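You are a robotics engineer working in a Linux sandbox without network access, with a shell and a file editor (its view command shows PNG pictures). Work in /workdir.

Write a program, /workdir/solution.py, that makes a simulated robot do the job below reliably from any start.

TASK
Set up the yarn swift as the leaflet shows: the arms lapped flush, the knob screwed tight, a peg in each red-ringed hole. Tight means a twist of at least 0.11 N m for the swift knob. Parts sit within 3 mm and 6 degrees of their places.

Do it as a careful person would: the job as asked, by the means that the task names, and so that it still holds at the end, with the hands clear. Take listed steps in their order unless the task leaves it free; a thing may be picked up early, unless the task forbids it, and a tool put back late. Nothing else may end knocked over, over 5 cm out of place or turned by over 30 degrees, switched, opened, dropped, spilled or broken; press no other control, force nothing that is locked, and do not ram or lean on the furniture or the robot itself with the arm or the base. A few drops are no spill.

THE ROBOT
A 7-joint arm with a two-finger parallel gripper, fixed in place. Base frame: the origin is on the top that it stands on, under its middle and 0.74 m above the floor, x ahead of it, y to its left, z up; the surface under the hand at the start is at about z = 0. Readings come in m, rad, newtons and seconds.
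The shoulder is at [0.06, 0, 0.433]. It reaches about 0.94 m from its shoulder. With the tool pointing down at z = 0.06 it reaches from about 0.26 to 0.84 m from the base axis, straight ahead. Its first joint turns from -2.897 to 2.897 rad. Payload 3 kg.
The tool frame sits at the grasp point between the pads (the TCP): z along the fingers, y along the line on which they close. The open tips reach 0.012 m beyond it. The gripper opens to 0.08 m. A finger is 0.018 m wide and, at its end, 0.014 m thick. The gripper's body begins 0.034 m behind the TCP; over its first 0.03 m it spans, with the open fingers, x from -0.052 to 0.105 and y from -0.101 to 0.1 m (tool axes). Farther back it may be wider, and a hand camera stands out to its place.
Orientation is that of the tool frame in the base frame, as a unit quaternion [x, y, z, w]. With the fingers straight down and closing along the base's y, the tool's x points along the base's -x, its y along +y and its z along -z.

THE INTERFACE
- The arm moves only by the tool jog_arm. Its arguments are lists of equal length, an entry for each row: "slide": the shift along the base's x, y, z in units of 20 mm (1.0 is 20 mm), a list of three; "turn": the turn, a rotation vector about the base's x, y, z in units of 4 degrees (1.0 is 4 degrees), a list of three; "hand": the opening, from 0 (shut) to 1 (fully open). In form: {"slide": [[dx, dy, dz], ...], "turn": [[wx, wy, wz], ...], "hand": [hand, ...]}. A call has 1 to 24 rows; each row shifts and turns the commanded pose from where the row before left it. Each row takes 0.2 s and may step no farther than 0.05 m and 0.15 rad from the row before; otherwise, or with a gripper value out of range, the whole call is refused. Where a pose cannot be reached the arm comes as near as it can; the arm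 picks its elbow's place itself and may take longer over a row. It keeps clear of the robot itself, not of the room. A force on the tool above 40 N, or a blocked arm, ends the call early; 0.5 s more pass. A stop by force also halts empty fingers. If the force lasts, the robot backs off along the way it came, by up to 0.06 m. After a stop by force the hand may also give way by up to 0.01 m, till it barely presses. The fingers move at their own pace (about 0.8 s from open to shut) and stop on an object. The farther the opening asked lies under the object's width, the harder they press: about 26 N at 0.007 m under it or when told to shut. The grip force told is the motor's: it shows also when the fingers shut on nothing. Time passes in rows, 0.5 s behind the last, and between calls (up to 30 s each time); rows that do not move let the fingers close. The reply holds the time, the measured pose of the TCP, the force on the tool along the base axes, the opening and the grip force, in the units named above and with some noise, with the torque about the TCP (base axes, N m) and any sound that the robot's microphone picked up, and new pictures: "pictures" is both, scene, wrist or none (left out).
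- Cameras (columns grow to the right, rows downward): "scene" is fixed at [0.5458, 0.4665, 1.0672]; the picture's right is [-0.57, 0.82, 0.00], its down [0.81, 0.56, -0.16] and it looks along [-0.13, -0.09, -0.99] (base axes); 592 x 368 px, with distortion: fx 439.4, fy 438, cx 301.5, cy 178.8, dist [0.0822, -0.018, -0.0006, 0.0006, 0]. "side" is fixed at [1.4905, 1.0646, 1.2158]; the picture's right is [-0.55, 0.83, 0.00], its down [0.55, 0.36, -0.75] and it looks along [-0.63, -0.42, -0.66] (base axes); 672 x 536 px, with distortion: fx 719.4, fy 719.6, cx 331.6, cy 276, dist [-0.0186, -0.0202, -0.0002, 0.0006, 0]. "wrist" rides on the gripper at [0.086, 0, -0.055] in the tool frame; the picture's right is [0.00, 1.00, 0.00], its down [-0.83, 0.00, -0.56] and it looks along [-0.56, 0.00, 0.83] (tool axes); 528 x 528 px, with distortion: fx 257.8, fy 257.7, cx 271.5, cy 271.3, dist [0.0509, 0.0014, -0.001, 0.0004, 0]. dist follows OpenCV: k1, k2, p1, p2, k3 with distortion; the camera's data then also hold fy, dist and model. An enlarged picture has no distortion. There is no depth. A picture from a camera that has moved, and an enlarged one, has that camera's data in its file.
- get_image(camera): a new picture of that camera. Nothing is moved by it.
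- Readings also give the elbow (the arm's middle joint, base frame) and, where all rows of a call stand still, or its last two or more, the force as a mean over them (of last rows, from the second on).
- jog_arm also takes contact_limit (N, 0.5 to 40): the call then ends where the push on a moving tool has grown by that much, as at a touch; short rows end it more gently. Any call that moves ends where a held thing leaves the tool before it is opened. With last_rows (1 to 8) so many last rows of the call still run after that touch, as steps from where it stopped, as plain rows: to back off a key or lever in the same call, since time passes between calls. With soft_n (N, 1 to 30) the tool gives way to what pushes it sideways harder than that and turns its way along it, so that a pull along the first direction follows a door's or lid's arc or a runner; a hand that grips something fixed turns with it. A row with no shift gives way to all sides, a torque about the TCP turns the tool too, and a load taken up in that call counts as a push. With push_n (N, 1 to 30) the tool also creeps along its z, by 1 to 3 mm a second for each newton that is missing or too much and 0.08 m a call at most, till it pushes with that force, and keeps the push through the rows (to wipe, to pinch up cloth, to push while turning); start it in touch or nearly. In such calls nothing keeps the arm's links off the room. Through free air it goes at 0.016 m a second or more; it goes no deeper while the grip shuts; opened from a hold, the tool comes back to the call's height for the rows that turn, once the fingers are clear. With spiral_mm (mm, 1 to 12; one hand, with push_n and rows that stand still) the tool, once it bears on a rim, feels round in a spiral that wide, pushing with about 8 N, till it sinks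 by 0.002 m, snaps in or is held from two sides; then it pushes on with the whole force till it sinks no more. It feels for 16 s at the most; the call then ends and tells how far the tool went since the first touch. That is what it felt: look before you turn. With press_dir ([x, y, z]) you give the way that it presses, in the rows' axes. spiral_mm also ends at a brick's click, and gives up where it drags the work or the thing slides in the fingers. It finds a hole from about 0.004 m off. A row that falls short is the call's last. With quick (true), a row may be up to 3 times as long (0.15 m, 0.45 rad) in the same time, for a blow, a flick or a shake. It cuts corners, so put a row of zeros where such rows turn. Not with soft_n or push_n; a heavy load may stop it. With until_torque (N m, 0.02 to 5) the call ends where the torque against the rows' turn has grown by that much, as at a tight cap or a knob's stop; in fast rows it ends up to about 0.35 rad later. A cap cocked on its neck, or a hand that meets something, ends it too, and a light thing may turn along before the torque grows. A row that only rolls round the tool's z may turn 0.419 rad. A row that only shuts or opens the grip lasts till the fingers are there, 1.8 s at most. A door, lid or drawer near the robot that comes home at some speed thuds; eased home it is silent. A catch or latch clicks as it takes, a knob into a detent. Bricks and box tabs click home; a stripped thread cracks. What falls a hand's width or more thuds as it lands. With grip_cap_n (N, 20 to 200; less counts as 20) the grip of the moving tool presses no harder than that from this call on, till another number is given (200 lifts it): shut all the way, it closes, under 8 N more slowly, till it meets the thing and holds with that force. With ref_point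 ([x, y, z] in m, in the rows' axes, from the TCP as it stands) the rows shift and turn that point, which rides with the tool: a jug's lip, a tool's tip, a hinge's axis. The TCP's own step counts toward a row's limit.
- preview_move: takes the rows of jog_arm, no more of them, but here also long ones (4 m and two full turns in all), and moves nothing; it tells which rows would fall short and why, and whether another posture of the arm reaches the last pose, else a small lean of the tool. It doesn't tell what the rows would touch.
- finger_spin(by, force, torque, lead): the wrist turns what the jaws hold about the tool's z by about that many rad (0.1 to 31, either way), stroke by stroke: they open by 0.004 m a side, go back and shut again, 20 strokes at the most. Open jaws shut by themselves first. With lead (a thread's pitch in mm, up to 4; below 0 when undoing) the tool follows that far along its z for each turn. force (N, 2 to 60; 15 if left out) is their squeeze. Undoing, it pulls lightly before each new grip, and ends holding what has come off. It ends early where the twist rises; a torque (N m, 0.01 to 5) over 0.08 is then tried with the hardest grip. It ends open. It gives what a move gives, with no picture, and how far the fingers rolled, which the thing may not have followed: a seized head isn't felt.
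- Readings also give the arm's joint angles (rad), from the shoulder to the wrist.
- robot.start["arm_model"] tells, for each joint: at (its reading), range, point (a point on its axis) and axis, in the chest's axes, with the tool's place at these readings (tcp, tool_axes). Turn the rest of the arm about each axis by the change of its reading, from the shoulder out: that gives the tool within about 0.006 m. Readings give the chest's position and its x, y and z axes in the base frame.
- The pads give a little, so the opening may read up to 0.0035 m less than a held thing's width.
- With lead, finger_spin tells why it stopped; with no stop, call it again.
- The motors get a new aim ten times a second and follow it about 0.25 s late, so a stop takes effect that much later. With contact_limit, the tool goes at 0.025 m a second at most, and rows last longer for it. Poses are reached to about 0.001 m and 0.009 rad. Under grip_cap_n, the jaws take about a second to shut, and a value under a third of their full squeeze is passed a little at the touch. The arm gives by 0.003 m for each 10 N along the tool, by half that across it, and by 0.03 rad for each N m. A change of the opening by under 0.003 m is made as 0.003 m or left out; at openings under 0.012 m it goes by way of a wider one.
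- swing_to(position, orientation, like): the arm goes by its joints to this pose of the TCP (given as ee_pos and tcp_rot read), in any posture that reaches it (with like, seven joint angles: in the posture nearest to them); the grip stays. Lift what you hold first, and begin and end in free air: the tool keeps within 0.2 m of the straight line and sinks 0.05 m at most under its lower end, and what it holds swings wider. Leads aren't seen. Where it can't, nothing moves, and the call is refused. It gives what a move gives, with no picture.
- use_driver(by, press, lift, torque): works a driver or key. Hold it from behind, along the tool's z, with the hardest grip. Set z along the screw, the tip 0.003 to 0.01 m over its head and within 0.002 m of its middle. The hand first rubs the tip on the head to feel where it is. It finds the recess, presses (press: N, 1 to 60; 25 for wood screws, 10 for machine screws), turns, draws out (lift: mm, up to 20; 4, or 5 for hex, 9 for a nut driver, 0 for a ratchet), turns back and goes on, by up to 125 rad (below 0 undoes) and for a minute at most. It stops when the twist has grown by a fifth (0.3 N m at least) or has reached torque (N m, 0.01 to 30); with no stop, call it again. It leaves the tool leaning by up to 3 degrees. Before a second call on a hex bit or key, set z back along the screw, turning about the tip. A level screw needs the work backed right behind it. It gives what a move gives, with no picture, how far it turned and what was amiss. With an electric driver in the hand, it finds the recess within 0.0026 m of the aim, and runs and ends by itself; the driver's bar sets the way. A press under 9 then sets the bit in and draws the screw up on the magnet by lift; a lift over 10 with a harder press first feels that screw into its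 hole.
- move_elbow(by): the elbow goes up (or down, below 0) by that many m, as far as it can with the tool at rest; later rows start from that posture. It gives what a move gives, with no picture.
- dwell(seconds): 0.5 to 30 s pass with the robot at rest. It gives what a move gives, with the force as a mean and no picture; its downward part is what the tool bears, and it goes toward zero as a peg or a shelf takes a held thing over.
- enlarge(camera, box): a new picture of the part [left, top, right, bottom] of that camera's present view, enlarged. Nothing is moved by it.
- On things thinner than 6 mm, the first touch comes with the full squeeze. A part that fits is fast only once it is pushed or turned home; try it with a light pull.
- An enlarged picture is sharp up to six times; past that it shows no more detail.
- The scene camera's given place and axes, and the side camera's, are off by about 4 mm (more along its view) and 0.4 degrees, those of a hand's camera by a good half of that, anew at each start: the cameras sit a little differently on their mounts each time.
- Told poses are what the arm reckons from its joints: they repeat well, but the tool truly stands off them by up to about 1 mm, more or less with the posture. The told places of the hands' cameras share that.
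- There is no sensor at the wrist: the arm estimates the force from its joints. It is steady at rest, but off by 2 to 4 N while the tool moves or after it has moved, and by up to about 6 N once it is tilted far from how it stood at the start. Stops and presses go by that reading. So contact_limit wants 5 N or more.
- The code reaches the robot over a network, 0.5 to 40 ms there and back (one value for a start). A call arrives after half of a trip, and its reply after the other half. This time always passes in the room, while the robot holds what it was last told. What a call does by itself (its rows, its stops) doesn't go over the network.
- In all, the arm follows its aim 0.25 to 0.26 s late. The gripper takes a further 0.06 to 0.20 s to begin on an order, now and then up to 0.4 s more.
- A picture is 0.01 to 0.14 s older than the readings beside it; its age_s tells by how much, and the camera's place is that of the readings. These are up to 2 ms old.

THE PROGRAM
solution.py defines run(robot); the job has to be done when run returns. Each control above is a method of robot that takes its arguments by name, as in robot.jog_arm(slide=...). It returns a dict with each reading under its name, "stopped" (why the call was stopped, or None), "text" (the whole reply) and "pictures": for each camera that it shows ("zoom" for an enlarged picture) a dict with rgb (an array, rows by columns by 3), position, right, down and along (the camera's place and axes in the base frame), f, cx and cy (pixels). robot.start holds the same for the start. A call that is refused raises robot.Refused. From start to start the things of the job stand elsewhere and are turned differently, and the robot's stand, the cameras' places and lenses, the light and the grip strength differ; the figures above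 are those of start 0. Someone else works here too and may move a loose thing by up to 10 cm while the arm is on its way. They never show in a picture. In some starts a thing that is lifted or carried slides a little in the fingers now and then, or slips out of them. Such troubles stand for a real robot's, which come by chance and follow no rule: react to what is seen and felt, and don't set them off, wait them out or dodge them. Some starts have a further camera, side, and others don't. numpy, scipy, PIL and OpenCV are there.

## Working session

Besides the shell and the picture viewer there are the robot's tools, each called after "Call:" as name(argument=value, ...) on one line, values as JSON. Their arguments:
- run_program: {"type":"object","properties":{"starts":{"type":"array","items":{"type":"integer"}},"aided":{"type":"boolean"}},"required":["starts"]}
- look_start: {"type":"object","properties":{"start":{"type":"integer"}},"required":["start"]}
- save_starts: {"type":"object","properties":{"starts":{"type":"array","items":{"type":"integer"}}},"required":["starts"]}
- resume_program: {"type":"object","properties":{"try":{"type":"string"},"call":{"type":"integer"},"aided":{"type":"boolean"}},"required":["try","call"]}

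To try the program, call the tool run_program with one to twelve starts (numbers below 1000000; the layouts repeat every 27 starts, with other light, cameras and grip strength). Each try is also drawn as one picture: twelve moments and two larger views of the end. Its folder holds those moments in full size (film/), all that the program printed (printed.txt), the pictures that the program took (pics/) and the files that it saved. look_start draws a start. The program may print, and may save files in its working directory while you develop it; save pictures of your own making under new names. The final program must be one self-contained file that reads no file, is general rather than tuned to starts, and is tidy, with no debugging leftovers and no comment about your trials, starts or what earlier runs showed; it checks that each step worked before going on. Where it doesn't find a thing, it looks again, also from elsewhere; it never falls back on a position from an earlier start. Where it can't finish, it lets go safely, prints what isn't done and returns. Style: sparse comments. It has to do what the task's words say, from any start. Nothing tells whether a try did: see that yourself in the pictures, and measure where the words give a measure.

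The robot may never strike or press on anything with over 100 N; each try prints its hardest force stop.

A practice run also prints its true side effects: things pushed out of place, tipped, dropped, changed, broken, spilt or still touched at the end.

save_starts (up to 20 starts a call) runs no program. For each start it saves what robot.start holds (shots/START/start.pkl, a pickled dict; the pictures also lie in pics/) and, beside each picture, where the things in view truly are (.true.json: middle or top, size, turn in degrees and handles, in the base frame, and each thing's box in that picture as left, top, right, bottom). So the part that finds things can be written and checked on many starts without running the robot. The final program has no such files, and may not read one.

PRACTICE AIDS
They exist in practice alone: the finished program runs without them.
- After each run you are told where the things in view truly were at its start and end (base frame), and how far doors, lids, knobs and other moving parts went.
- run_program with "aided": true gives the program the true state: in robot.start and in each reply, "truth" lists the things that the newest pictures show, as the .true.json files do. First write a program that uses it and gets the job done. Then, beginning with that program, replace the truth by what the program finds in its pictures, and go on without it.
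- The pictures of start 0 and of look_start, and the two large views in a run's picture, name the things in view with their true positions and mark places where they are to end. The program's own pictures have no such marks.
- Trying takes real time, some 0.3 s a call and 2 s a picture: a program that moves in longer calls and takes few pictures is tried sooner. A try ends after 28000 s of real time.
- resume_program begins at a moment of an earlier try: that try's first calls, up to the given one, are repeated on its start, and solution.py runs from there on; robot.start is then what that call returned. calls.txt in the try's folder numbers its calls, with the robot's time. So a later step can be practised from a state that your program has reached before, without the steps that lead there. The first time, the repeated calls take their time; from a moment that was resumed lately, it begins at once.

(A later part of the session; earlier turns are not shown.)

```bash
cd /workdir/dev; cat src/f_bench.py src/g_scout.py
```

```text
# ---------------------------------------------------------------- planning

BLOCKED = 1000.0
TILTS = (0.0, 0.1, -0.1, 0.2, -0.2, 0.3, -0.3, 0.4, -0.4, 0.5, -0.5, 0.6, 0.7, 0.85)
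AROUND = np.arange(36) * np.pi / 18


def crowding(gap):
    return 10 * np.exp(-np.maximum(gap, -0.01) / 0.007) + BLOCKED * (gap < 0.001)


def outside(points, box):
    return length(points - np.clip(points, *box))


def fan(point, yaws, tilts):
    return poses_of(point, *(angles.ravel() for angles in np.meshgrid(yaws, tilts)))


def grasps(kind, frame, tilts=TILTS):
    """The poses that take a part between the pads, with the fingertips clear of what it rests on."""
    axis = frame.R[:, 0 if kind.offset else 2]
    poses = fan(frame(kind.middle), AROUND if abs(axis[2]) > 0.9 else bearing(axis) + np.array([0, np.pi]), tilts)
    poses[:, :3] += kind.offset * np.outer(np.cos(poses[:, 3] - bearing(axis)), axis)
    cos, sin = np.cos(poses[:, 4]), abs(np.sin(poses[:, 4]))
    lowest = frame(kind.bulk)[:, 2].min() + 0.012 * cos + 0.009 * sin + 0.0016
    poses[:, :3] -= tool_axes(poses)[..., 2] * np.maximum(0.0053, (lowest - poses[:, 2]) / cos)[:, None]
    return poses


def presses(kind, frame):
    """The poses that set the shut fingertips on top of a part."""
    centre, body = frame(kind.centre), frame(kind.bulk)
    top = body[length((body - centre) * FLAT) < 0.025, 2].max()
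    poses = fan(centre * FLAT + UP * top, AROUND[::2], TILTS)
    axes = tool_axes(poses)
    poses[:, :3] += 0.009 * np.sign(poses[:, 4:]) * axes[..., 0] - 0.012 * axes[..., 2]
    return poses


def upright_tilt(held):
    """The tool's tilt at which the held part is upright."""
    return np.arctan2(held.R[0, 2], -held.R[2, 2])


def gripped(kind, pose, frame):
    """How a part lies in the fingers after a grasp; the pads square it up."""
    held = tool_frame(pose).inverse() @ frame
    axes = tool_axes([0, 0, 0, 0, upright_tilt(held)]).T
    return Frame(held(kind.middle) * [1, 0, 1] - axes @ kind.middle, axes)


def placings(kind, held, seat):
    """The poses that set the held part upright on its seat."""
    yaws = bearing(seat.R[:, 0]) + AROUND[::18 if kind.offset else 2]
    return poses_of(seat.p - tool_axes(poses_of(seat.p, yaws, upright_tilt(held))) @ held.p, yaws, upright_tilt(held))


def somersault(frame):
    """The way that takes an arm by its end, swings it under the hand and lays it back turned over."""
    arc = np.linspace(0, np.pi / 2, 10)
    along = np.r_[[-0.17] * 4, 0.17 - 0.43 * (1 - np.sin(arc[1:]))]
    height = np.r_[0.0165, 0.2, 0.41, 0.41, 0.36 * np.cos(arc[1:]) + 0.009 * np.sin(arc[1:]) + 0.007]
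    tilts = np.r_[[0.85] * 3, -1.0 * ramp(arc, np.pi / 2, np.pi / 4)]
    points = frame.p * FLAT + np.outer(along, frame.R[:, 0] * FLAT) + np.outer(height, UP)
    way = poses_of(points, np.full(len(points), bearing(-frame.R[:, 0])), tilts)
    way[:, 3] = way[0, 3]
    return way


class Bench:
    """Where things are on the table, and how much room they leave the robot."""

    def __init__(self, chain):
        self.chain, self.at, self.fixtures = chain, {}, [(STAND, 0.005), (BASE, 0.0)]

    def supposing(self, places):
        bench = copy(self)
        bench.at = {**self.at, **places}
        return bench

    def obstacles(self, skip=()):
        """Point clouds, each with the margin that it needs."""
        return self.fixtures + [(frame(KINDS[name].bulk), 0.0) for name, frame in self.at.items() if name not in skip]

    def gap(self, points):
        return np.min([cKDTree(cloud).query(points)[0] - margin for cloud, margin in self.obstacles()], axis=0)

    def clearances(self, name, frames, skip=()):
        """How near a part would come to the other things in each of these frames."""
        obstacles = self.obstacles([name, *skip])
        points = np.vstack([cloud for cloud, _ in obstacles])
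        margins = np.concatenate([np.full(len(cloud), margin) for cloud, margin in obstacles])
        return np.array([(outside(frame.inverse()(points), KINDS[name].box) - margins).min() for frame in frames])

    def cost(self, poses, opening, touch=(), load=()):
        """For each pose, how near it comes to obstacles, the table and the joints' ends.

        load lists what rides with the tool, as (frame, box); it and the fingers may touch the
        parts named in touch.
        """
        joints, spare = self.chain.solve(poses)
        total = 4 * np.exp(-np.maximum(spare, 0) / 0.06) + BLOCKED * (spare < 0.02)
        axes, limbs = tool_axes(poses), self.chain.limbs(joints)[:5]
        palm = [(Frame(), box) for box in HAND_BOXES]
        whole = palm + [(Frame(), box) for box in finger_boxes(opening)] + list(load)
        corners = np.vstack([frame(block(*box.T)) for frame, box in whole])
        total += BLOCKED * (poses[:, 2] + (axes[:, 2] @ corners.T).min(1) < -0.005)
        total += crowding(poses[:, 2] + (axes[:, 2] @ corners[:8 * len(palm)].T).min(1))
        for name, (cloud, margin) in zip([None] * len(self.fixtures) + list(self.at), self.obstacles()):
            gap = np.ones(len(poses))
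            near = np.flatnonzero((cKDTree(cloud).query(poses[:, :3])[0] < 0.26) & (total < BLOCKED))
            local = (cloud - poses[near, None, :3]) @ axes[near]
            for frame, box in palm if name in touch else whole:
                gap[near] = np.minimum(gap[near], outside(frame.inverse()(local), box).min(1))
            tall = cloud[cloud[:, 2] > 0.095]
            for start, end, radius in limbs if len(tall) and cloud is not BASE else ():
                span, offset = (end - start)[:, None], tall - start[:, None]
                share = np.clip((offset * span).sum(2) / (span ** 2).sum(2), 0, 1)
                gap = np.minimum(gap, length(offset - share[..., None] * span).min(1) - radius)
            total += crowding(gap - margin)
        return total

    def approach_costs(self, poses, opening, touch=(), load=(), straight=0.03):
        """The cost of coming down to each pose from above."""
        costs = self.cost(poses, opening, touch, load) + 12 * abs(poses[:, 4])
        for stage in shaft(poses, straight)[1:]:
            free = costs < BLOCKED
            if free.any():
                above = self.cost(stage[free], opening, touch, load)
                costs[free] += np.where(above < BLOCKED, above / 3, above) + 30 * length((stage - poses)[free, :2])
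        return costs

    def grasp_costs(self, name, tilts=TILTS):
        kind, frame = KINDS[name], self.at[name]
        on_edge = name in ARMS and abs(frame.R[2, 2]) < 0.7
        return self.approach_costs(grasps(kind, frame, tilts), kind.opening, [name]) + BLOCKED * on_edge

    def press_costs(self, name):
        return self.approach_costs(presses(KINDS[name], self.at[name]), 0.03, [name])

    def placing_costs(self, name, held, seat):
        kind = KINDS[name]
        poses = placings(kind, held, seat)
        if abs(poses[0, 4]) > 1:
            return np.full(len(poses), BLOCKED)
        return self.approach_costs(poses, kind.opening, [name, 'foot', 'ring', *ARMS], [(held, kind.box)], 0.045)

    def route(self, start, goal, opening, load, sagged):
        """The legs of the way to the goal: up, across and down, no higher than needed."""
        swing, best = abs(azimuth(goal) - azimuth(start)), (np.inf, None)
        bulges = [None] * bool(swing < 1.5) + [0.0, 0.1, -0.1] * bool(swing > 0.3)
        lowest, climb = max(start[2], goal[2]), 100 if load else 30
        for height in np.unique(np.maximum((0.0, 0.11, 0.14, 0.17, 0.21, 0.26, 0.32, 0.4), lowest)):
            first, second = (within_reach(raised(pose, height - pose[2])) for pose in (start, goal))
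            up, down = glide(start, first), glide(second, goal)
            for extra, bulge in enumerate(bulges):
                total = climb * (height - lowest) + extra
                if total < best[0]:
                    across = glide(first, second, bulge)
                    costs = self.cost(across, opening, load=load + sagged)
                    if costs.max() < BLOCKED:
                        total += costs.sum() + self.cost(np.vstack([up, down]), opening, load=load).sum()
                        best = min(best, (total, (up, across, down)), key=lambda route: route[0])
        if best[1] is None:
            raise Trouble('there is no free way for the arm')
        return best[1]


# ---------------------------------------------------------------- finding things

MIDDLE, HIGH = np.array([0.4, 0.0, 0.0]), 0.42
PARKS = poses_of(SHOULDER * FLAT + UP * HIGH + 0.4 * spin(UP, np.linspace(-1.5, 1.5, 7))[..., 0],
                 np.linspace(-1.5, 1.5, 7), 0.0)
ON_TABLE = np.array([0.02, 0.02, 0, 0, 0, 0.2])


class Scout:
    """Moves about the table and keeps track of the parts."""

    def __init__(self, robot):
        self.hand = Hand(robot)
        self.bench = Bench(self.hand.chain)
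        self.at = self.bench.at
        self.holding, self.held, self.built = None, None, ['foot']
        self.racked, self.leaflets, self.room, self.arms_told_apart = list(PEGS), [], None, False

    @property
    def load(self):
        return [(self.held, KINDS[self.holding].box)] if self.holding else []

    def travel(self, goal):
        """Go to a pose in free air, leaving room for the held part to slide or sag on the way."""
        sag = Frame((0, 0, 0.01), turn([0, -0.2 * (self.holding in ARMS), 0]))
        sagged = [(sag @ held, box) for held, box in self.load]
        up, across, down = self.bench.route(self.hand.pose, goal, max(self.hand.opening, self.hand.asked), self.load, sagged)
        if len(across) > 4:
            self.hand.follow(up)
            self.hand.swing(across)
            self.hand.follow(down)
        else:
            self.hand.follow(up, across, down)
        if length((self.hand.pose - goal)[:4]) > 0.004:
            self.hand.move(goal)

    def hide_others(self, view, skip, level=0.0):
        """Hide what may stand in front of something that lies at this level."""
        bodies = [frame(KINDS[name].bulk) for name, frame in self.at.items() if name not in skip]
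        if self.holding:
            bodies.append((self.hand.tool @ self.held)(KINDS[self.holding].bulk))
        for body in bodies:
            if body[:, 2].max() > level + 0.003:
                view.hide(body if body[:, 2].min() > level - 0.003 else body[body[:, 2] > level + 0.003],
                          int(np.clip(0.002 * view.zoom(body), 2, 30)))
        return view

    def sightings(self, view, name, patterns, least, middle=MIDDLE, half=0.9):
        """The places in a view that look like a part, the likeliest first."""
        self.hide_others(view, [name] + self.racked * (name == 'rack') + ['foot', 'rack'] * (name in ('ring', 'knob', *PEGS)))
        for leaflet in self.leaflets:
            view.hide(leaflet)
        found = sorted((place for pattern in patterns for place in search(view, pattern, middle, half)), key=lambda place: -place[0])
        return [frame for score, frame in found if score > least]

    def put(self, name, frame):
        self.at[name] = frame
        if name == 'rack':
            self.at.update({peg: frame @ Frame((x, 0, RACK_SEAT)) for peg, x in zip(PEGS, RACK_SLOTS) if peg in self.racked})

    def clear_overview(self):
        """The scene camera's view, with what the robot hides filled in from other postures."""
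        view = self.hand.overview()
        joints, masks = self.hand.chain.solve(PARKS)[0], []
        for posture in joints:
            blank = copy(view)
            blank.seen = view.whole
            self.hand.hide_robot(blank, posture)
            masks.append(blank.seen)
        for _ in range(2):
            gains = np.array([np.mean(mask * (1 - view.seen)) for mask in masks])
            if gains.max() < 0.004:
                break
            detour = abs(azimuth(PARKS) - azimuth(self.hand.pose))
            self.travel(PARKS[np.argmax(gains - 0.001 * detour)])
            other = self.hand.overview()
            fresh = other.seen > view.seen
            view.rgb[fresh], view.seen[fresh] = other.rgb[fresh], 1
        return view

    def survey(self):
        self.hand.follow([within_reach(raised(self.hand.pose, max(HIGH - self.hand.pose[2], 0)))])
        view = self.clear_overview()
        for least in (0.18, 0.35):
            score, frame = search(view, LEAFLET_PATTERN, MIDDLE, 0.95, 0.01)[0]
            if score > least:
                frame = fit([view], LEAFLET, frame, [0.02, 0.02, 0, 0, 0, 0.1], 0.025)[0]
                self.bench.fixtures.append((frame(LEAFLET_BULK), 0.012))
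                self.leaflets.append(frame(LEAFLET_BULK))
                view.hide(frame(LEAFLET.solids[0][1]))
        names = ('foot', 'rack', *ARMS, 'ring', 'knob')
        for name in names:
            for frame in self.sightings(view, name, KINDS[name].patterns[:1], 0.6 if name in ARMS else 0.72)[:1]:
                self.put(name, frame)
        for name in names:
            if name not in self.at:
                self.find(name)
        self.at.update(zip(ARMS, sorted((self.at[arm] for arm in ARMS), key=lambda arm: length(arm.p - self.at['foot'].p))))
        self.note_clutter(view)
        self.room = Delaunay(np.vstack([frame(KINDS[name].bulk) for name, frame in self.at.items()])[:, :2])

    def note_clutter(self, view):
        """Anything else of wood or brass on the table counts as an obstacle."""
        count, cell = 95, 0.01
        table = ground_plan(view, view.colour('table'), MIDDLE, count, cell) > 0.5
        _, labels, sizes, _ = cv2.connectedComponentsWithStats(cv2.erode(np.uint8(table), np.ones((3, 3))))
        top = np.zeros(table.shape, np.uint8)
        cv2.fillConvexPoly(top, cv2.convexHull(cv2.findNonZero(np.uint8(labels == 1 + np.argmax(sizes[1:, 4])))), 1)
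        things = (ground_plan(view, view.colour('dark wood'), MIDDLE, count, cell, 0.02) > 0.5) & (top > 0)
        points = MIDDLE + np.c_[(np.argwhere(things) - count) * cell, np.zeros(things.sum())]
        points = points[self.bench.gap(points) > 0.03] if len(points) else points
        if len(points):
            self.bench.fixtures.append((np.vstack([points[::2] + UP * z for z in (0.02, 0.06, 0.095)]), 0.008))

    def vantage(self, point, height, swing=0.0):
        """A pose above a point, turned from the present one by about `swing` either way."""
        poses = within_reach(poses_of(point * FLAT + UP * height, AROUND[::3], 0.0))
        costs = self.bench.cost(poses, 0.08, load=self.load) + (0.3 + swing) * abs(abs(poses[:, 3] - self.hand.pose[3]) - swing)
        return poses[np.argmin(costs)] if costs.min() < BLOCKED or height > HIGH else self.vantage(point, height + 0.07, swing)

    def lookouts(self, last):
        """Views from more and more places, each with the square that is worth searching in it."""
        if last:
            self.travel(self.vantage(last.p, 0.3))
            yield self.hand.look(), last.p, 0.25
        yield self.clear_overview(), MIDDLE, 0.9
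        for radius, angle in [(0.45, a) for a in np.linspace(-1.5, 1.5, 6)] + [(0.7, a) for a in np.linspace(1.4, -1.4, 7)]:
            point = SHOULDER * FLAT + radius * heading(angle)
            self.travel(self.vantage(point, HIGH))
            yield self.hand.look(), point, 0.4

    def find(self, name):
        """Look for a part that is not where it was thought to be, and tell how it lies."""
        kind, last = KINDS[name], self.at.get(name)
        known = [frame.p for frame in self.at.values()]
        self.at.pop(name, None)
        rests = [turn([0, pitch, 0]) for pitch in kind.pitches] + [turn([roll, 0, 0]) for roll in (-np.pi / 2, np.pi / 2) if kind.offset]
        yaws = AROUND[:18:6] if name == 'knob' else [0]
        for view, middle, half in self.lookouts(last):
            places = self.sightings(view, name, kind.patterns, 0.5, middle, half)
            for place in [place for place in places if not known or length(known - place.p).min() < 0.4][:2]:
                if not kind.width:
                    return self.put(name, place)
                guesses = [kind.lay(place.p + UP * level, turn(UP * yaw) @ place.R @ rest)
                           for level, yaw, rest in product((0, 0.021), yaws, rests)]
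                if self.identify(name, guesses):
                    return None
        raise Trouble(f'the {name} is nowhere to be seen')

    def identify(self, name, guesses):
        """Tell from two sides which guess of a part's frame is right. Returns whether any is."""
        def score(frame):
            return np.mean([view.match(kind.shape, frame, 0.0006) for view in views])

        kind, views = KINDS[name], []
        centre = guesses[0](kind.centre)
        for swing in (0.0, 2.0):
            self.travel(self.vantage(centre, centre[2] + 0.15, swing))
            views.append(self.hide_others(self.hand.zoom(centre, kind.radius + 0.035), [name], max(centre[2], 0.024)))
        frame = max((fit(views, kind.shape, guess, ON_TABLE, 0.015)[0] for guess in guesses), key=score)
        leaning = fit(views, kind.shape, frame, [0.01, 0.01, 0.01, 0.15, 0.15, 0.15], 0.01)[0]
        frame = leaning if score(leaning) > score(frame) + 0.1 else frame
        if score(frame) > 0.5:
            self.at[name] = frame
        return score(frame) > 0.5

    def look_again(self, name):
        if name in self.racked:
            self.racked.remove(name)
            if self.identify(name, [self.at[name]]):
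                return
        self.find(name)

    def inspect(self, name):
        self.travel(self.vantage(self.at[name](KINDS[name].centre), 0.17))
        if not self.locate(name):
            self.look_again(name)

    def calibrate(self):
        """Find how the hand camera sits on its mount, from several looks at the foot."""
        for _ in range(3):
            foot = self.at['foot']
            yaws = azimuth(foot.p) + np.linspace(-1.7, 3.2, 13)
            low = within_reach(poses_of(foot.p + UP * 0.115, yaws, 0.0))
            costs = self.bench.cost(low, 0.08, ['foot'])
            first = np.argmin(costs[:-8] + costs[4:-4] + costs[8:])
            order = [first, first + 4, first + 8][::1 if self.hand.pose[3] < low[first + 4, 3] else -1]
            views = []
            for k, lift in zip(np.repeat(order, 2), (0.13, 0, 0, 0.13, 0.13, 0)):
                self.travel(within_reach(raised(low[k], lift)))
                views.append(self.hide_others(self.hand.look(), ['foot']))
            frame, quality, shift = fit(views, FOOT, foot, ON_TABLE, 0.025, camera_slack=[0.003] * 3 + [0.005] * 3)
            if quality > 0.6:
                self.hand.wrist_shift = shift
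                self.at['foot'] = frame
                return
            self.find('foot')
        raise Trouble('the foot cannot be measured')

    def measure_rack(self):
        for _ in range(3):
            self.travel(self.vantage(self.at['rack'].p, 0.21))
            if self.locate_rack(self.at['rack'].p, 0.11):
                return
            self.find('rack')
        raise Trouble('the rack cannot be measured')

    def take_bearings(self):
        """Survey the table; the foot and the rack, measured from near by, then correct the rest."""
        self.survey()
        rough = dict(self.at)
        self.calibrate()
        self.measure_rack()
        offsets = [self.at[name].p - rough[name].p for name in ('foot', 'rack')]
        offset = np.mean([offset for offset in offsets if length(offset) < 0.02] or [np.zeros(3)], axis=0)
        self.hand.scene_shift = offset
        self.at.update({name: Frame(offset) @ self.at[name] for name in ('ring', 'knob', *ARMS)})
        self.bench.fixtures[2:] = [(cloud + offset, margin) for cloud, margin in self.bench.fixtures[2:]]

    def locate(self, name):
        """Measure a loose part from just above it. Returns whether it is there."""
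        kind, guess = KINDS[name], self.at[name]
        if name in self.racked:
            return self.locate_rack(guess.p, 0.075)
        if name in ARMS and abs(guess.R[2, 2]) > 0.7:
            return self.locate_arm(name)
        view = self.hide_others(self.hand.zoom(guess(kind.centre), kind.radius + 0.025), [name], guess(kind.bulk)[:, 2].min())
        frame, quality, _ = fit([view], kind.shape, guess, ON_TABLE, 0.015)
        if quality > 0.55:
            self.at[name] = frame
        return quality > 0.55

    def locate_arm(self, name):
        """Measure an arm and see which way its notch faces; the first one seen tells the two apart."""
        shape, hub, rough = KINDS[name].shape, HUBS[name], self.at[name]
        level = rough(ARM_BULK)[:, 2].min()
        wide = self.hide_others(self.hand.look(), [name], level)
        rough = fit([wide], shape, rough, [0.01, 0.02, 0, 0, 0, 0.1], 0.015, rough.R)[0]
        close = self.hide_others(self.hand.zoom(rough(KINDS[name].centre) + UP * 0.005, 0.03), [name], rough.p[2] + 0.009 * rough.R[2, 2])
        for guess in (rough, rough @ OVERTURNED):
            starts = [guess @ Frame((along, 0, 0)) for along in np.linspace(-0.015, 0.015, 21)]
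            starts.sort(key=lambda start: -close.match(hub, start, 0.001))
            frame = max((fit([wide, close], shape, start, [0.005, 0.002, 0, 0, 0, 0.02], 0.002, guess.R)[0] for start in starts[:2]),
                        key=lambda frame: close.match(hub, frame))
            if close.match(hub, frame) > 0.6:
                self.at[name] = frame
                if frame.R[2, 2] < 0 and not self.arms_told_apart:
                    self.at.update(zip(ARMS, (self.at[ARMS[1]], frame @ OVERTURNED)))
                self.arms_told_apart = True
                return True
        return False

    def locate_rack(self, point, radius):
        shape = Shape([(colour, points + [x, 0, RACK_SEAT]) for peg, x in zip(PEGS, RACK_SLOTS) if peg in self.racked
                       for colour, points in SEATED_PEG.solids])
        view = self.hide_others(self.hand.zoom(point * FLAT + UP * 0.07, radius), ['rack', *self.racked], 0.03)
        rack, quality, _ = max((fit([view], shape, self.at['rack'] @ Frame(shift), [0.01, 0.01, 0, 0, 0, 0.05], 0.008)
                                for shift in grid([0, -0.008, 0.008], [0, -0.008, 0.008], [0])), key=lambda result: result[1])
        if quality > 0.5:
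            self.put('rack', rack)
        return quality > 0.5

    def measure_held(self):
        """How the part lies in the fingers now; it can slide and pivot between the pads."""
        kind, peg = KINDS[self.holding], self.holding in PEGS
        part = tool_frame(self.hand.pose) @ self.held
        views = [self.hand.zoom(part(UP * z), 0.035) for z in ((0.02, 0.08) if peg else kind.middle[2:])]
        if self.holding in ARMS:
            views.append(self.hand.look())
        tool, best = self.hand.tool, (0, None)
        pitches = np.arange(-8, 6) * 0.15 if self.holding in ARMS else np.arange(-3, 4) * 0.1
        for sink, pitch in sorted(product((0, 0.005, 0.01), pitches), key=lambda slide: slide[0] + 0.03 * abs(slide[1])):
            guess = Frame(-UP * sink) @ tool @ Frame(R=turn([0, pitch, 0])) @ self.held
            frame = fit(views, kind.shape, guess, [0.003, 0.0007, 0.003, 0.004, 0.06, 0.006], 0.005, tool.R)[0]
            quality = np.mean([view.match(kind.shape, frame) for view in views])
            if quality > best[0]:
                best = quality, tool.inverse() @ frame
            if quality > 0.8:
                break
        if best[0] > 0.55:
            self.held = best[1]
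        return best[0] > 0.55

    def measure_foot(self):
        view = self.hide_others(self.hand.look(), ['foot'])
        frame, quality, _ = fit([view], FOOT, self.at['foot'], ON_TABLE, 0.012)
        if quality > 0.5:
            self.move_swift(frame.p)
        return quality > 0.5

    def move_swift(self, point):
        offset = Frame(point - self.at['foot'].p)
        self.at.update({name: offset @ self.at[name] for name in self.built})

    def measure_cross(self, name, focus=None, turns=(0,)):
        """Measure how a mounted arm has turned and dipped on the spindle."""
        old = self.at[name]
        views = [self.hand.look()]
        if focus is not None:
            views.append(self.hand.zoom(old(focus), 0.04))
        for view in views:
            self.hide_others(view, [name], CROSS_TOP - 0.005)
        frame, quality, _ = max((fit(views, KINDS[name].shape, old @ upright((0, 0, 0), yaw),
                                     [0.0007, 0.0007, 0.0007, 0.03, 0.05, 0.1], 0.012, old.R) for yaw in turns),
                                key=lambda result: result[1])
        if quality > 0.55:
            change = frame @ old.inverse()
            self.at.update({part: change @ self.at[part] for part in self.built if part in ARMS + PEGS})
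        return quality > 0.55

    def find_swift(self):
        """Look for the foot and what is on it again, after it has been shifted or spun."""
        for _ in range(3):
            self.travel(self.vantage(self.at['foot'].p, 0.26))
            if self.measure_foot():
                if 'lower arm' not in self.built or self.measure_cross('lower arm', turns=np.arange(-8, 9) * 0.1):
                    return
            places = {name: self.at.pop(name) for name in self.built}
            self.at['foot'] = places['foot']
            self.find('foot')
            point = self.at['foot'].p
            self.at.update(places)
            self.move_swift(point)
        raise Trouble('the swift cannot be measured')
```

```bash
cd /workdir/dev; cat src/h_job.py
```

```text
# ---------------------------------------------------------------- handling

REGRASP, DRAG = 200.0, 600.0
SEATS = {'ring': RING_SEAT, 'lower arm': ARM_SEAT, 'upper arm': ARM_SEAT, 'knob': THREAD_START}
HOLES = tuple(product(ARMS, (-PEG_RADIUS, PEG_RADIUS)))


class Handler(Scout):
    """Gets each part into the fingers in a way that lets it be set on its seat."""

    def __init__(self, robot):
        super().__init__(robot)
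        self.angle, self.hole = 0.0, HOLES[0]

    def on_spindle(self, height, yaw=0.0):
        return upright(self.at['foot'].p + UP * height, yaw)

    def crossed(self, angle):
        """The bench as it will be with both arms on."""
        return self.bench.supposing({arm: self.on_spindle(ARM_SEAT, angle + k * np.pi / 2) for k, arm in enumerate(ARMS)})

    def seat(self, name, at):
        if name in PEGS:
            arm, x = self.hole
            return upright(at[arm]((x, 0, 0.018)) * FLAT + UP * (CROSS_TOP - TENON), bearing(at[arm].R[:, 0]))
        return self.on_spindle(SEATS[name], bearing(at[ARMS[0]].R[:, 1]) if name == ARMS[1] else self.angle)

    def plan(self, bench, name):
        """The cost and the number of the best grasp, counting the placing that follows from it."""
        kind, frame = KINDS[name], bench.at[name]
        poses, sequels = grasps(kind, frame), {}
        costs = bench.grasp_costs(name) + 0.2 * abs(poses[:, 3] - self.hand.pose[3])
        for k in np.flatnonzero(costs < min(costs.min() + REGRASP, BLOCKED)):
            held = gripped(kind, poses[k], frame)
            tilt = round(upright_tilt(held), 1)
            if tilt not in sequels:
                sequels[tilt] = min(bench.placing_costs(name, held, self.seat(name, bench.at)).min(),
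                                    REGRASP + 100 * abs(tilt) * (name not in ARMS))
            costs[k] += sequels[tilt]
        return costs.min(), np.argmin(costs)

    def pick(self, name):
        for _ in range(10):
            cost, choice = self.plan(self.bench, name)
            if cost >= REGRASP:
                self.inspect(name)
                self.turn_cross(name)
                cost, choice = self.plan(self.bench, name)
            if cost >= BLOCKED:
                self.drag(name)
            elif self.grasp(name, choice):
                return
        raise Trouble(f'the {name} could not be grasped')

    def approach(self, name, aims, choice, opening):
        """Come down over a part, measuring it twice on the way, toward the chosen one of its aims.

        Returns that pose, or None where the part turns out to lie otherwise than planned for.
        """
        kind, low = KINDS[name], 3 if name in PEGS else 2
        pose = aims(kind, self.at[name])[choice]
        self.hand.asked = opening
        self.travel(shaft(pose)[-1])
        for high in (True, False):
            seen = self.locate(name)
            aim = aims(kind, self.at[name])[choice]
            if (not seen or length((aim - pose) * [1, 1, 1, 0.1, 0]) > 0.012
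                    or self.bench.approach_costs(aim[None], opening, [name])[0] >= BLOCKED):
                break
            pose = aim
            if not high:
                self.hand.move(shaft(pose)[low], within=0.001)
                return pose
            if self.hand.feel(shaft(pose)[low:][::-1], 12):
                break
        if not high or self.hand.pose[2] < shaft(pose)[-2, 2]:
            self.hand.follow(shaft(pose)[low + 1:])
        if not seen:
            self.look_again(name)
        return None

    def grasp(self, name, choice):
        """Returns whether the part is now held."""
        pose = self.approach(name, grasps, choice, KINDS[name].opening)
        if pose is not None and not self.take(name, pose):
            self.look_again(name)
        return self.holding is not None

    def take(self, name, pose):
        """From just above the pose: go down, shut the fingers and lift. Returns whether they hold the part."""
        kind = KINDS[name]
        if not self.hand.feel([pose], 10):
            self.hand.grip(0.0)
            if abs(self.hand.opening - kind.width + 0.001) < 0.0025:
                self.hand.width, self.holding = self.hand.opening, name
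                self.held = gripped(kind, self.hand.pose, self.at.pop(name))
                self.racked = [peg for peg in self.racked if peg != name]
            else:
                self.hand.grip(kind.opening)
        self.hand.rise()
        return self.holding is not None

    def release(self, frame):
        name, self.holding = self.holding, None
        self.at[name] = frame
        self.hand.grip(KINDS[name].opening)
        self.hand.rise()

    def drag(self, name):
        """Draw a part to where it can be grasped, with the shut fingers pressed on it; an arm on edge topples."""
        kind, frame = KINDS[name], self.at[name]
        costs = self.bench.press_costs(name)
        choices = np.argsort(costs)[:30]
        poses, best = presses(kind, frame)[choices], (BLOCKED, None, None)
        for span, angle in product((0.035, 0.07, 0.11), AROUND[::3]):
            pull = span * heading(angle)
            if self.bench.clearances(name, [Frame(pull * share) @ frame for share in (0.3, 0.6, 1)]).min() > 0.002:
                after, shift = self.bench.supposing({name: Frame(pull) @ frame}), np.r_[pull, 0, 0]
                totals = (costs[choices] + self.bench.cost(poses + shift / 2, 0.0, [name])
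                          + after.approach_costs(poses + shift, 0.0, [name])) / 3
                totals += min(after.grasp_costs(name, TILTS[::3]).min(), REGRASP) + 40 * span
                totals += 500 * cKDTree(self.spots()).query((frame(kind.centre) + pull) * FLAT)[0]
                totals += 20 * (name in ARMS) * heading(angle) @ frame.R[:, 2]
                best = min(best, (totals.min(), choices[np.argmin(totals)], pull), key=lambda plan: plan[0])
        if best[0] >= BLOCKED / 3:
            raise Trouble(f'there is no room to get at the {name}')
        _, choice, pull = best
        pose = self.approach(name, presses, choice, 0.03)
        if pose is not None:
            self.hand.grip(0.0)
            if self.hand.feel([raised(pose, -0.012)], 5):
                pressed = raised(self.hand.pose, -0.0012)
                self.hand.follow([pressed], [pressed + np.r_[pull, 0, 0]], step=0.005)
                self.at[name] = Frame(pull) @ self.at[name]
            self.hand.rise()
            self.find(name)

    def turn_cross(self, name):
        """Spin the cross by one of its arms, where that makes room for taking or setting a part."""
        def spun(angle):
            change = upright(hub, angle) @ Frame(-hub)
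            return self.bench.supposing({part: change @ self.at[part] for part in parts})

        def effort(bench):
            return min(self.plan(bench, name)[0], DRAG + bench.press_costs(name).min())

        def carried(angle):
            return np.c_[upright(hub, angle)(handles[:, :3] - hub), handles[:, 3] + angle, handles[:, 4]]

        hub, parts = self.at['foot'].p, [part for part in self.built if part in ARMS + PEGS]
        if not parts:
            return
        handles = np.vstack([fan(self.at[arm]((x, 0, 0.0145)), bearing(self.at[arm].R[:, 0]) + AROUND[::18], TILTS[:5])
                             for arm in parts if arm in ARMS for x in (-0.07, 0.07)])
        costs, best = self.bench.approach_costs(handles, 0.036, ARMS), (effort(self.bench) - 100, 0, None)
        for sense in (1, -1):
            totals = costs.copy()
            for angle in sense * AROUND[1:19]:
                bench = spun(angle)
                totals += bench.cost(carried(angle), 0.036, ARMS) / 5
                if min(bench.clearances(arm, [bench.at[arm]], self.built)[0] for arm in parts if arm in ARMS) < 0.008:
                    break
                if totals.min() < 100 and totals.min() + 10 * abs(angle) < best[0] - 30:
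                    best = min(best, (effort(bench) + totals.min() + 10 * abs(angle), angle, np.argmin(totals)), key=lambda plan: plan[0])
        _, angle, choice = best
        if angle:
            self.hand.asked = 0.036
            self.travel(shaft(handles[choice])[-1])
            if not self.hand.feel(shaft(handles[choice])[::-1], 10):
                self.hand.feel([carried(step)[choice] for step in np.linspace(0, angle, 18)], 15)
                self.at.update(spun(self.hand.pose[3] - handles[choice, 3]).at)
            self.hand.rise()
            self.find_swift()

    def spots(self):
        """Points of the table among which the parts were laid out."""
        points = grid(np.arange(-0.3, 0.9, 0.025), np.arange(-0.9, 0.9, 0.025), [0])
        return points[self.room.find_simplex(points[:, :2]) >= 0]

    def put_down(self):
        """Lay the held part on a free spot, as nearly upright as can be and ready for its next grasp."""
        name, kind = self.holding, KINDS[self.holding]
        wanted = wrap(upright_tilt(self.held) - kind.pitches)
        tilts = np.clip(wanted, -0.5, 0.85)
        rest = np.argmin(np.maximum(abs(wanted - tilts), 0.4))
        overturned = name in ARMS and rest > 0
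        bench = self.crossed(self.angle) if name == 'knob' and ARMS[1] not in self.built else self.bench
        spots = self.spots()
        spots = spots[np.argsort(abs(length((spots - SHOULDER) * FLAT) - 0.55) + length(spots - self.hand.pose[:3]) / 2)]
        places = list(product(spots[bench.gap(spots) > 0.04], AROUND[::1 if name in ARMS else 4]))

        def frames(tilt):
            return [kind.lay(spot, tool_axes([0, 0, 0, yaw, tilt]) @ self.held.R) for spot, yaw in places]

        lying = frames(wanted[rest])
        inside = [self.room.find_simplex(frame(kind.box * [0.9, 0, 1])[:, :2]).min() >= 0 for frame in lying]
        places = [place for place, good in zip(places, inside & (bench.clearances(name, lying) > 0.015)) if good][:400]
        if not places:
            raise Trouble(f'there is no room to put the {name} down')
        lying = frames(wanted[rest])
        poses = poses_of([(frame @ self.held.inverse()).p for frame in frames(tilts[rest])],
                         np.array([yaw for _, yaw in places]), tilts[rest])
        costs = bench.approach_costs(poses, kind.opening, load=self.load) + 5 * length(poses[:, :3] - self.hand.pose[:3])
        if overturned:
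            costs += np.minimum(*(self.somersault_costs(lying, end) for end in (Frame(), upright((0, 0, 0), np.pi))))
        else:
            options = [grasps(kind, frame, [0.85 if kind.pitches[rest] else 0.0]) for frame in lying]
            costs += bench.approach_costs(np.array([option[np.argmax(tool_axes(option)[..., 0] @ -frame.R[:, 2])]
                                                    for option, frame in zip(options, lying)]), kind.opening)
        choice = np.argmin(costs)
        if costs[choice] >= BLOCKED:
            raise Trouble(f'there is no room to put the {name} down')
        self.travel(shaft(poses[choice])[-1])
        self.hand.feel([*shaft(poses[choice])[::-1], raised(poses[choice], -0.01)], 6)
        self.release(lying[choice])
        if kind.pitches[rest] or tilts[rest] != wanted[rest]:
            self.find(name)
        if overturned:
            self.overturn(name)

    def somersault_costs(self, frames, end):
        ways = np.array([somersault(frame @ end) for frame in frames])
        swing = np.vstack([(frame @ end)(grid(np.linspace(-0.42, 0.2, 12), [0], [0])) * FLAT + UP * 0.18 for frame in frames])
        return (self.bench.cost(ways.reshape(-1, 5), 0.05, ARMS).reshape(len(frames), -1).max(1)
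                + crowding(self.bench.gap(swing) - 0.04).reshape(len(frames), -1).max(1))

    def overturn(self, name):
        """Turn an arm that lies with its notch the wrong way end over end."""
        self.inspect(name)
        frame = self.at[name]
        cost, end = min(((self.somersault_costs([frame], end)[0], end) for end in (Frame(), upright((0, 0, 0), np.pi))),
                        key=lambda plan: plan[0])
        if frame.R[2, 2] > -0.9 or cost >= BLOCKED:
            return
        way = somersault(frame @ end)
        self.hand.asked = KINDS[name].opening
        self.travel(shaft(way[0])[-1])
        self.hand.move(shaft(way[0])[2], within=0.001)
        if self.take(name, way[0]):
            self.hand.follow(way[1:3], way[3:4], step=0.02)
            self.hand.feel(way[4:], 20)
            self.release(frame @ OVERTURNED)
            self.inspect(name)


# ---------------------------------------------------------------- the job

class Job(Handler):
    """The steps of the leaflet."""

    def plan_cross(self):
        """Choose the cross's turn that leaves most room for all later steps."""
        def placing(bench, name, seat):
            kind, frame = KINDS[name], Frame(MIDDLE)
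            return min(bench.placing_costs(name, gripped(kind, grasps(kind, frame, [0.0])[0], frame), seat).min(), 60)

        plans = []
        for angle in np.arange(12) * np.pi / 24:
            bench = self.crossed(angle)
            total = min(bench.grasp_costs('knob', TILTS[::3]).min(), 15)
            for arm in ARMS:
                total += 3 * placing(bench, arm, bench.at[arm]) + crowding(bench.clearances(arm, [bench.at[arm]], ['foot', 'ring', *ARMS])[0] / 3)
            total += sum(placing(bench, PEGS[0], bench.at[arm] @ Frame((x, 0, 0.003))) for arm, x in HOLES)
            plans.append((total, angle))
        self.angle = min(plans)[1]

    def clear_knob(self):
        """Move the knob away where the cross would shut it in."""
        if not self.holding:
            if self.crossed(self.angle).grasp_costs('knob').min() < self.bench.grasp_costs('knob').min() + 15:
                return True
            self.pick('knob')
        self.put_down()
        return True

    def measure_seat(self, name):
        if name in PEGS:
            arm, x = self.hole
            return self.measure_cross(arm, (x, 0, 0.018))
        return self.measure_foot() and (name != ARMS[1] or self.measure_cross(ARMS[0]))

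    def insert(self):
        """Lower the held part onto its seat, aiming by the wrist camera.

        Returns False where the way that it is held leaves no room for that.
        """
        name, kind = self.holding, KINDS[self.holding]
        depth = TENON + 0.004 if name in PEGS else SPINDLE_TOP - SEATS[name]
        lift = 0.02 if name in ARMS else 0.0
        for _ in range(8):
            seat = self.seat(name, self.at)
            poses, costs = placings(kind, self.held, seat), self.bench.placing_costs(name, self.held, seat)
            if name in PEGS:
                costs += 3 * abs(np.sin(poses[:, 3] - bearing(seat.R[:, 0])))
            choice = np.argmin(costs + 0.2 * abs(poses[:, 3] - self.hand.pose[3]))
            if costs[choice] >= BLOCKED:
                return False
            self.travel(within_reach(raised(poses[choice], depth + 0.014 + lift)))
            self.measure_held()
            if lift or abs(upright_tilt(self.held) - poses[choice, 4]) > 0.1:
                lift = 0.0
                continue
            if not self.measure_seat(name):
                self.find_swift()
                if name == ARMS[0]:
                    self.plan_cross()
                continue
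            pose = placings(kind, self.held, self.seat(name, self.at))[choice]
            if length((pose - poses[choice]) * [1, 1, 1, 0.1, 0.1]) > 0.012:
                continue
            self.hand.move(raised(pose, depth + 0.004), step=0.01, within=0.0004)
            for force in (6, 8):
                self.hand.feel([raised(pose, -0.004)], force)
                if self.hand.pose[2] - pose[2] < 0.0035:
                    return True
            self.hand.follow([raised(pose, depth + 0.014)], step=0.01)
        return False

    def bring(self, name):
        """Fetch a part and lower it onto its seat. Returns whether it is there, still held."""
        if not self.holding:
            self.pick(name)
        if self.insert():
            return True
        self.put_down()
        return False

    def leave(self, seat):
        """Let go of the held part. Returns whether it is then seen to sit on its seat."""
        def seated(frame):
            return length(frame.p - seat.p) < (0.005 if peg else 0.003) and frame.R[2, 2] > np.cos(0.1)

        name, peg = self.holding, self.holding in PEGS
        self.release(seat)
        views = [self.hand.zoom(seat.p + UP * (0.05 if peg else 0.01), 0.06)] + [self.hand.look() for _ in range(name in ARMS)]
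        for view in views:
            self.hide_others(view, [name], seat.p[2] + (0.025 if peg else 0.004))
        frame, quality, _ = fit(views, SEATED_PEG if peg else KINDS[name].shape, seat, [0.0007, 0.0007, 0.005, 0.03, 0.03, 0.03], 0.006)
        if quality < 0.5 or not seated(frame):
            if not self.identify(name, [seat, Frame(UP * 0.009) @ seat]):
                self.find(name)
            if not seated(self.at[name]):
                return False
        self.built.append(name)
        return True

    def mount(self, *names):
        """Seat the one of these parts that is easiest to take."""
        name = self.holding or min(names, key=lambda name: self.bench.grasp_costs(name, TILTS[::3]).min())
        return self.bring(name) and self.leave(self.seat(name, self.at))

    def tighten(self):
        """Screw the knob home, from a square grasp on the spindle's axis."""
        kind, pose = KINDS['knob'], self.hand.pose
        square = np.r_[grasps(kind, self.on_spindle(THREAD_START), [0.0])[0, :3], pose[3], 0]
        self.hand.width, self.holding = 0.0, None
        if length((pose - square) * [1, 1, 0.5, 0, 0.06]) > 0.002:
            self.hand.grip(kind.opening)
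            self.hand.move(square, step=0.008, within=0.0005)
        for _ in range(4):
            reply = self.hand.robot.finger_spin(by=25, force=15, torque=KNOB_TORQUE, lead=THREAD_PITCH_MM)
            self.hand.note(reply, touch=True)
            if 'torque asked for' in (reply['stopped'] or ''):
                self.holding = 'knob'
                if self.leave(self.on_spindle(KNOB_SEAT)):
                    return
                break
        raise Trouble('the knob does not come down tight')

    def persist(self, step, *names):
        """Repeat a step until it has worked; after a mishap, first see where things are now."""
        for _ in range(7):
            try:
                if step(*names):
                    return
            except Mishap as mishap:
                print(f'Trying again: {mishap}')
                self.hand.rise()
                if self.holding and not self.hand.width:
                    name, self.holding = self.holding, None
                    self.at[name] = upright((tool_frame(self.hand.pose) @ self.held)(KINDS[name].centre) * FLAT)
                    self.hand.grip(KINDS[name].opening)
                    self.find(name)
                self.find_swift()
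        raise Trouble('a step failed again and again')

    def work(self):
        self.take_bearings()
        self.persist(self.mount, 'ring')
        self.plan_cross()
        self.persist(self.clear_knob)
        for arm in ARMS:
            self.persist(self.mount, arm)
        self.persist(self.bring, 'knob')
        self.tighten()
        for self.hole in HOLES:
            self.persist(self.mount, *(peg for peg in PEGS if peg not in self.built))

    def stand_down(self):
        """Let go of anything still held, and take the hand away."""
        with suppress(Trouble, self.hand.robot.Refused):
            if self.holding and self.hand.width:
                self.put_down()
        with suppress(Trouble, self.hand.robot.Refused):
            self.holding = None
            self.hand.grip(max(self.hand.asked, min(self.hand.opening + 0.019, 0.08)))
            self.hand.rise()
            self.travel(self.vantage(self.hand.pose[:3], 0.35))


def run(robot):
    job = Job(robot)
    try:
        job.work()
    except (Trouble, robot.Refused) as trouble:
        missing = [name for name in (*SEATS, *PEGS) if name not in job.built]
        print(f'Not done: {trouble}. Not fitted: {", ".join(missing)}.')
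    job.stand_down()
```

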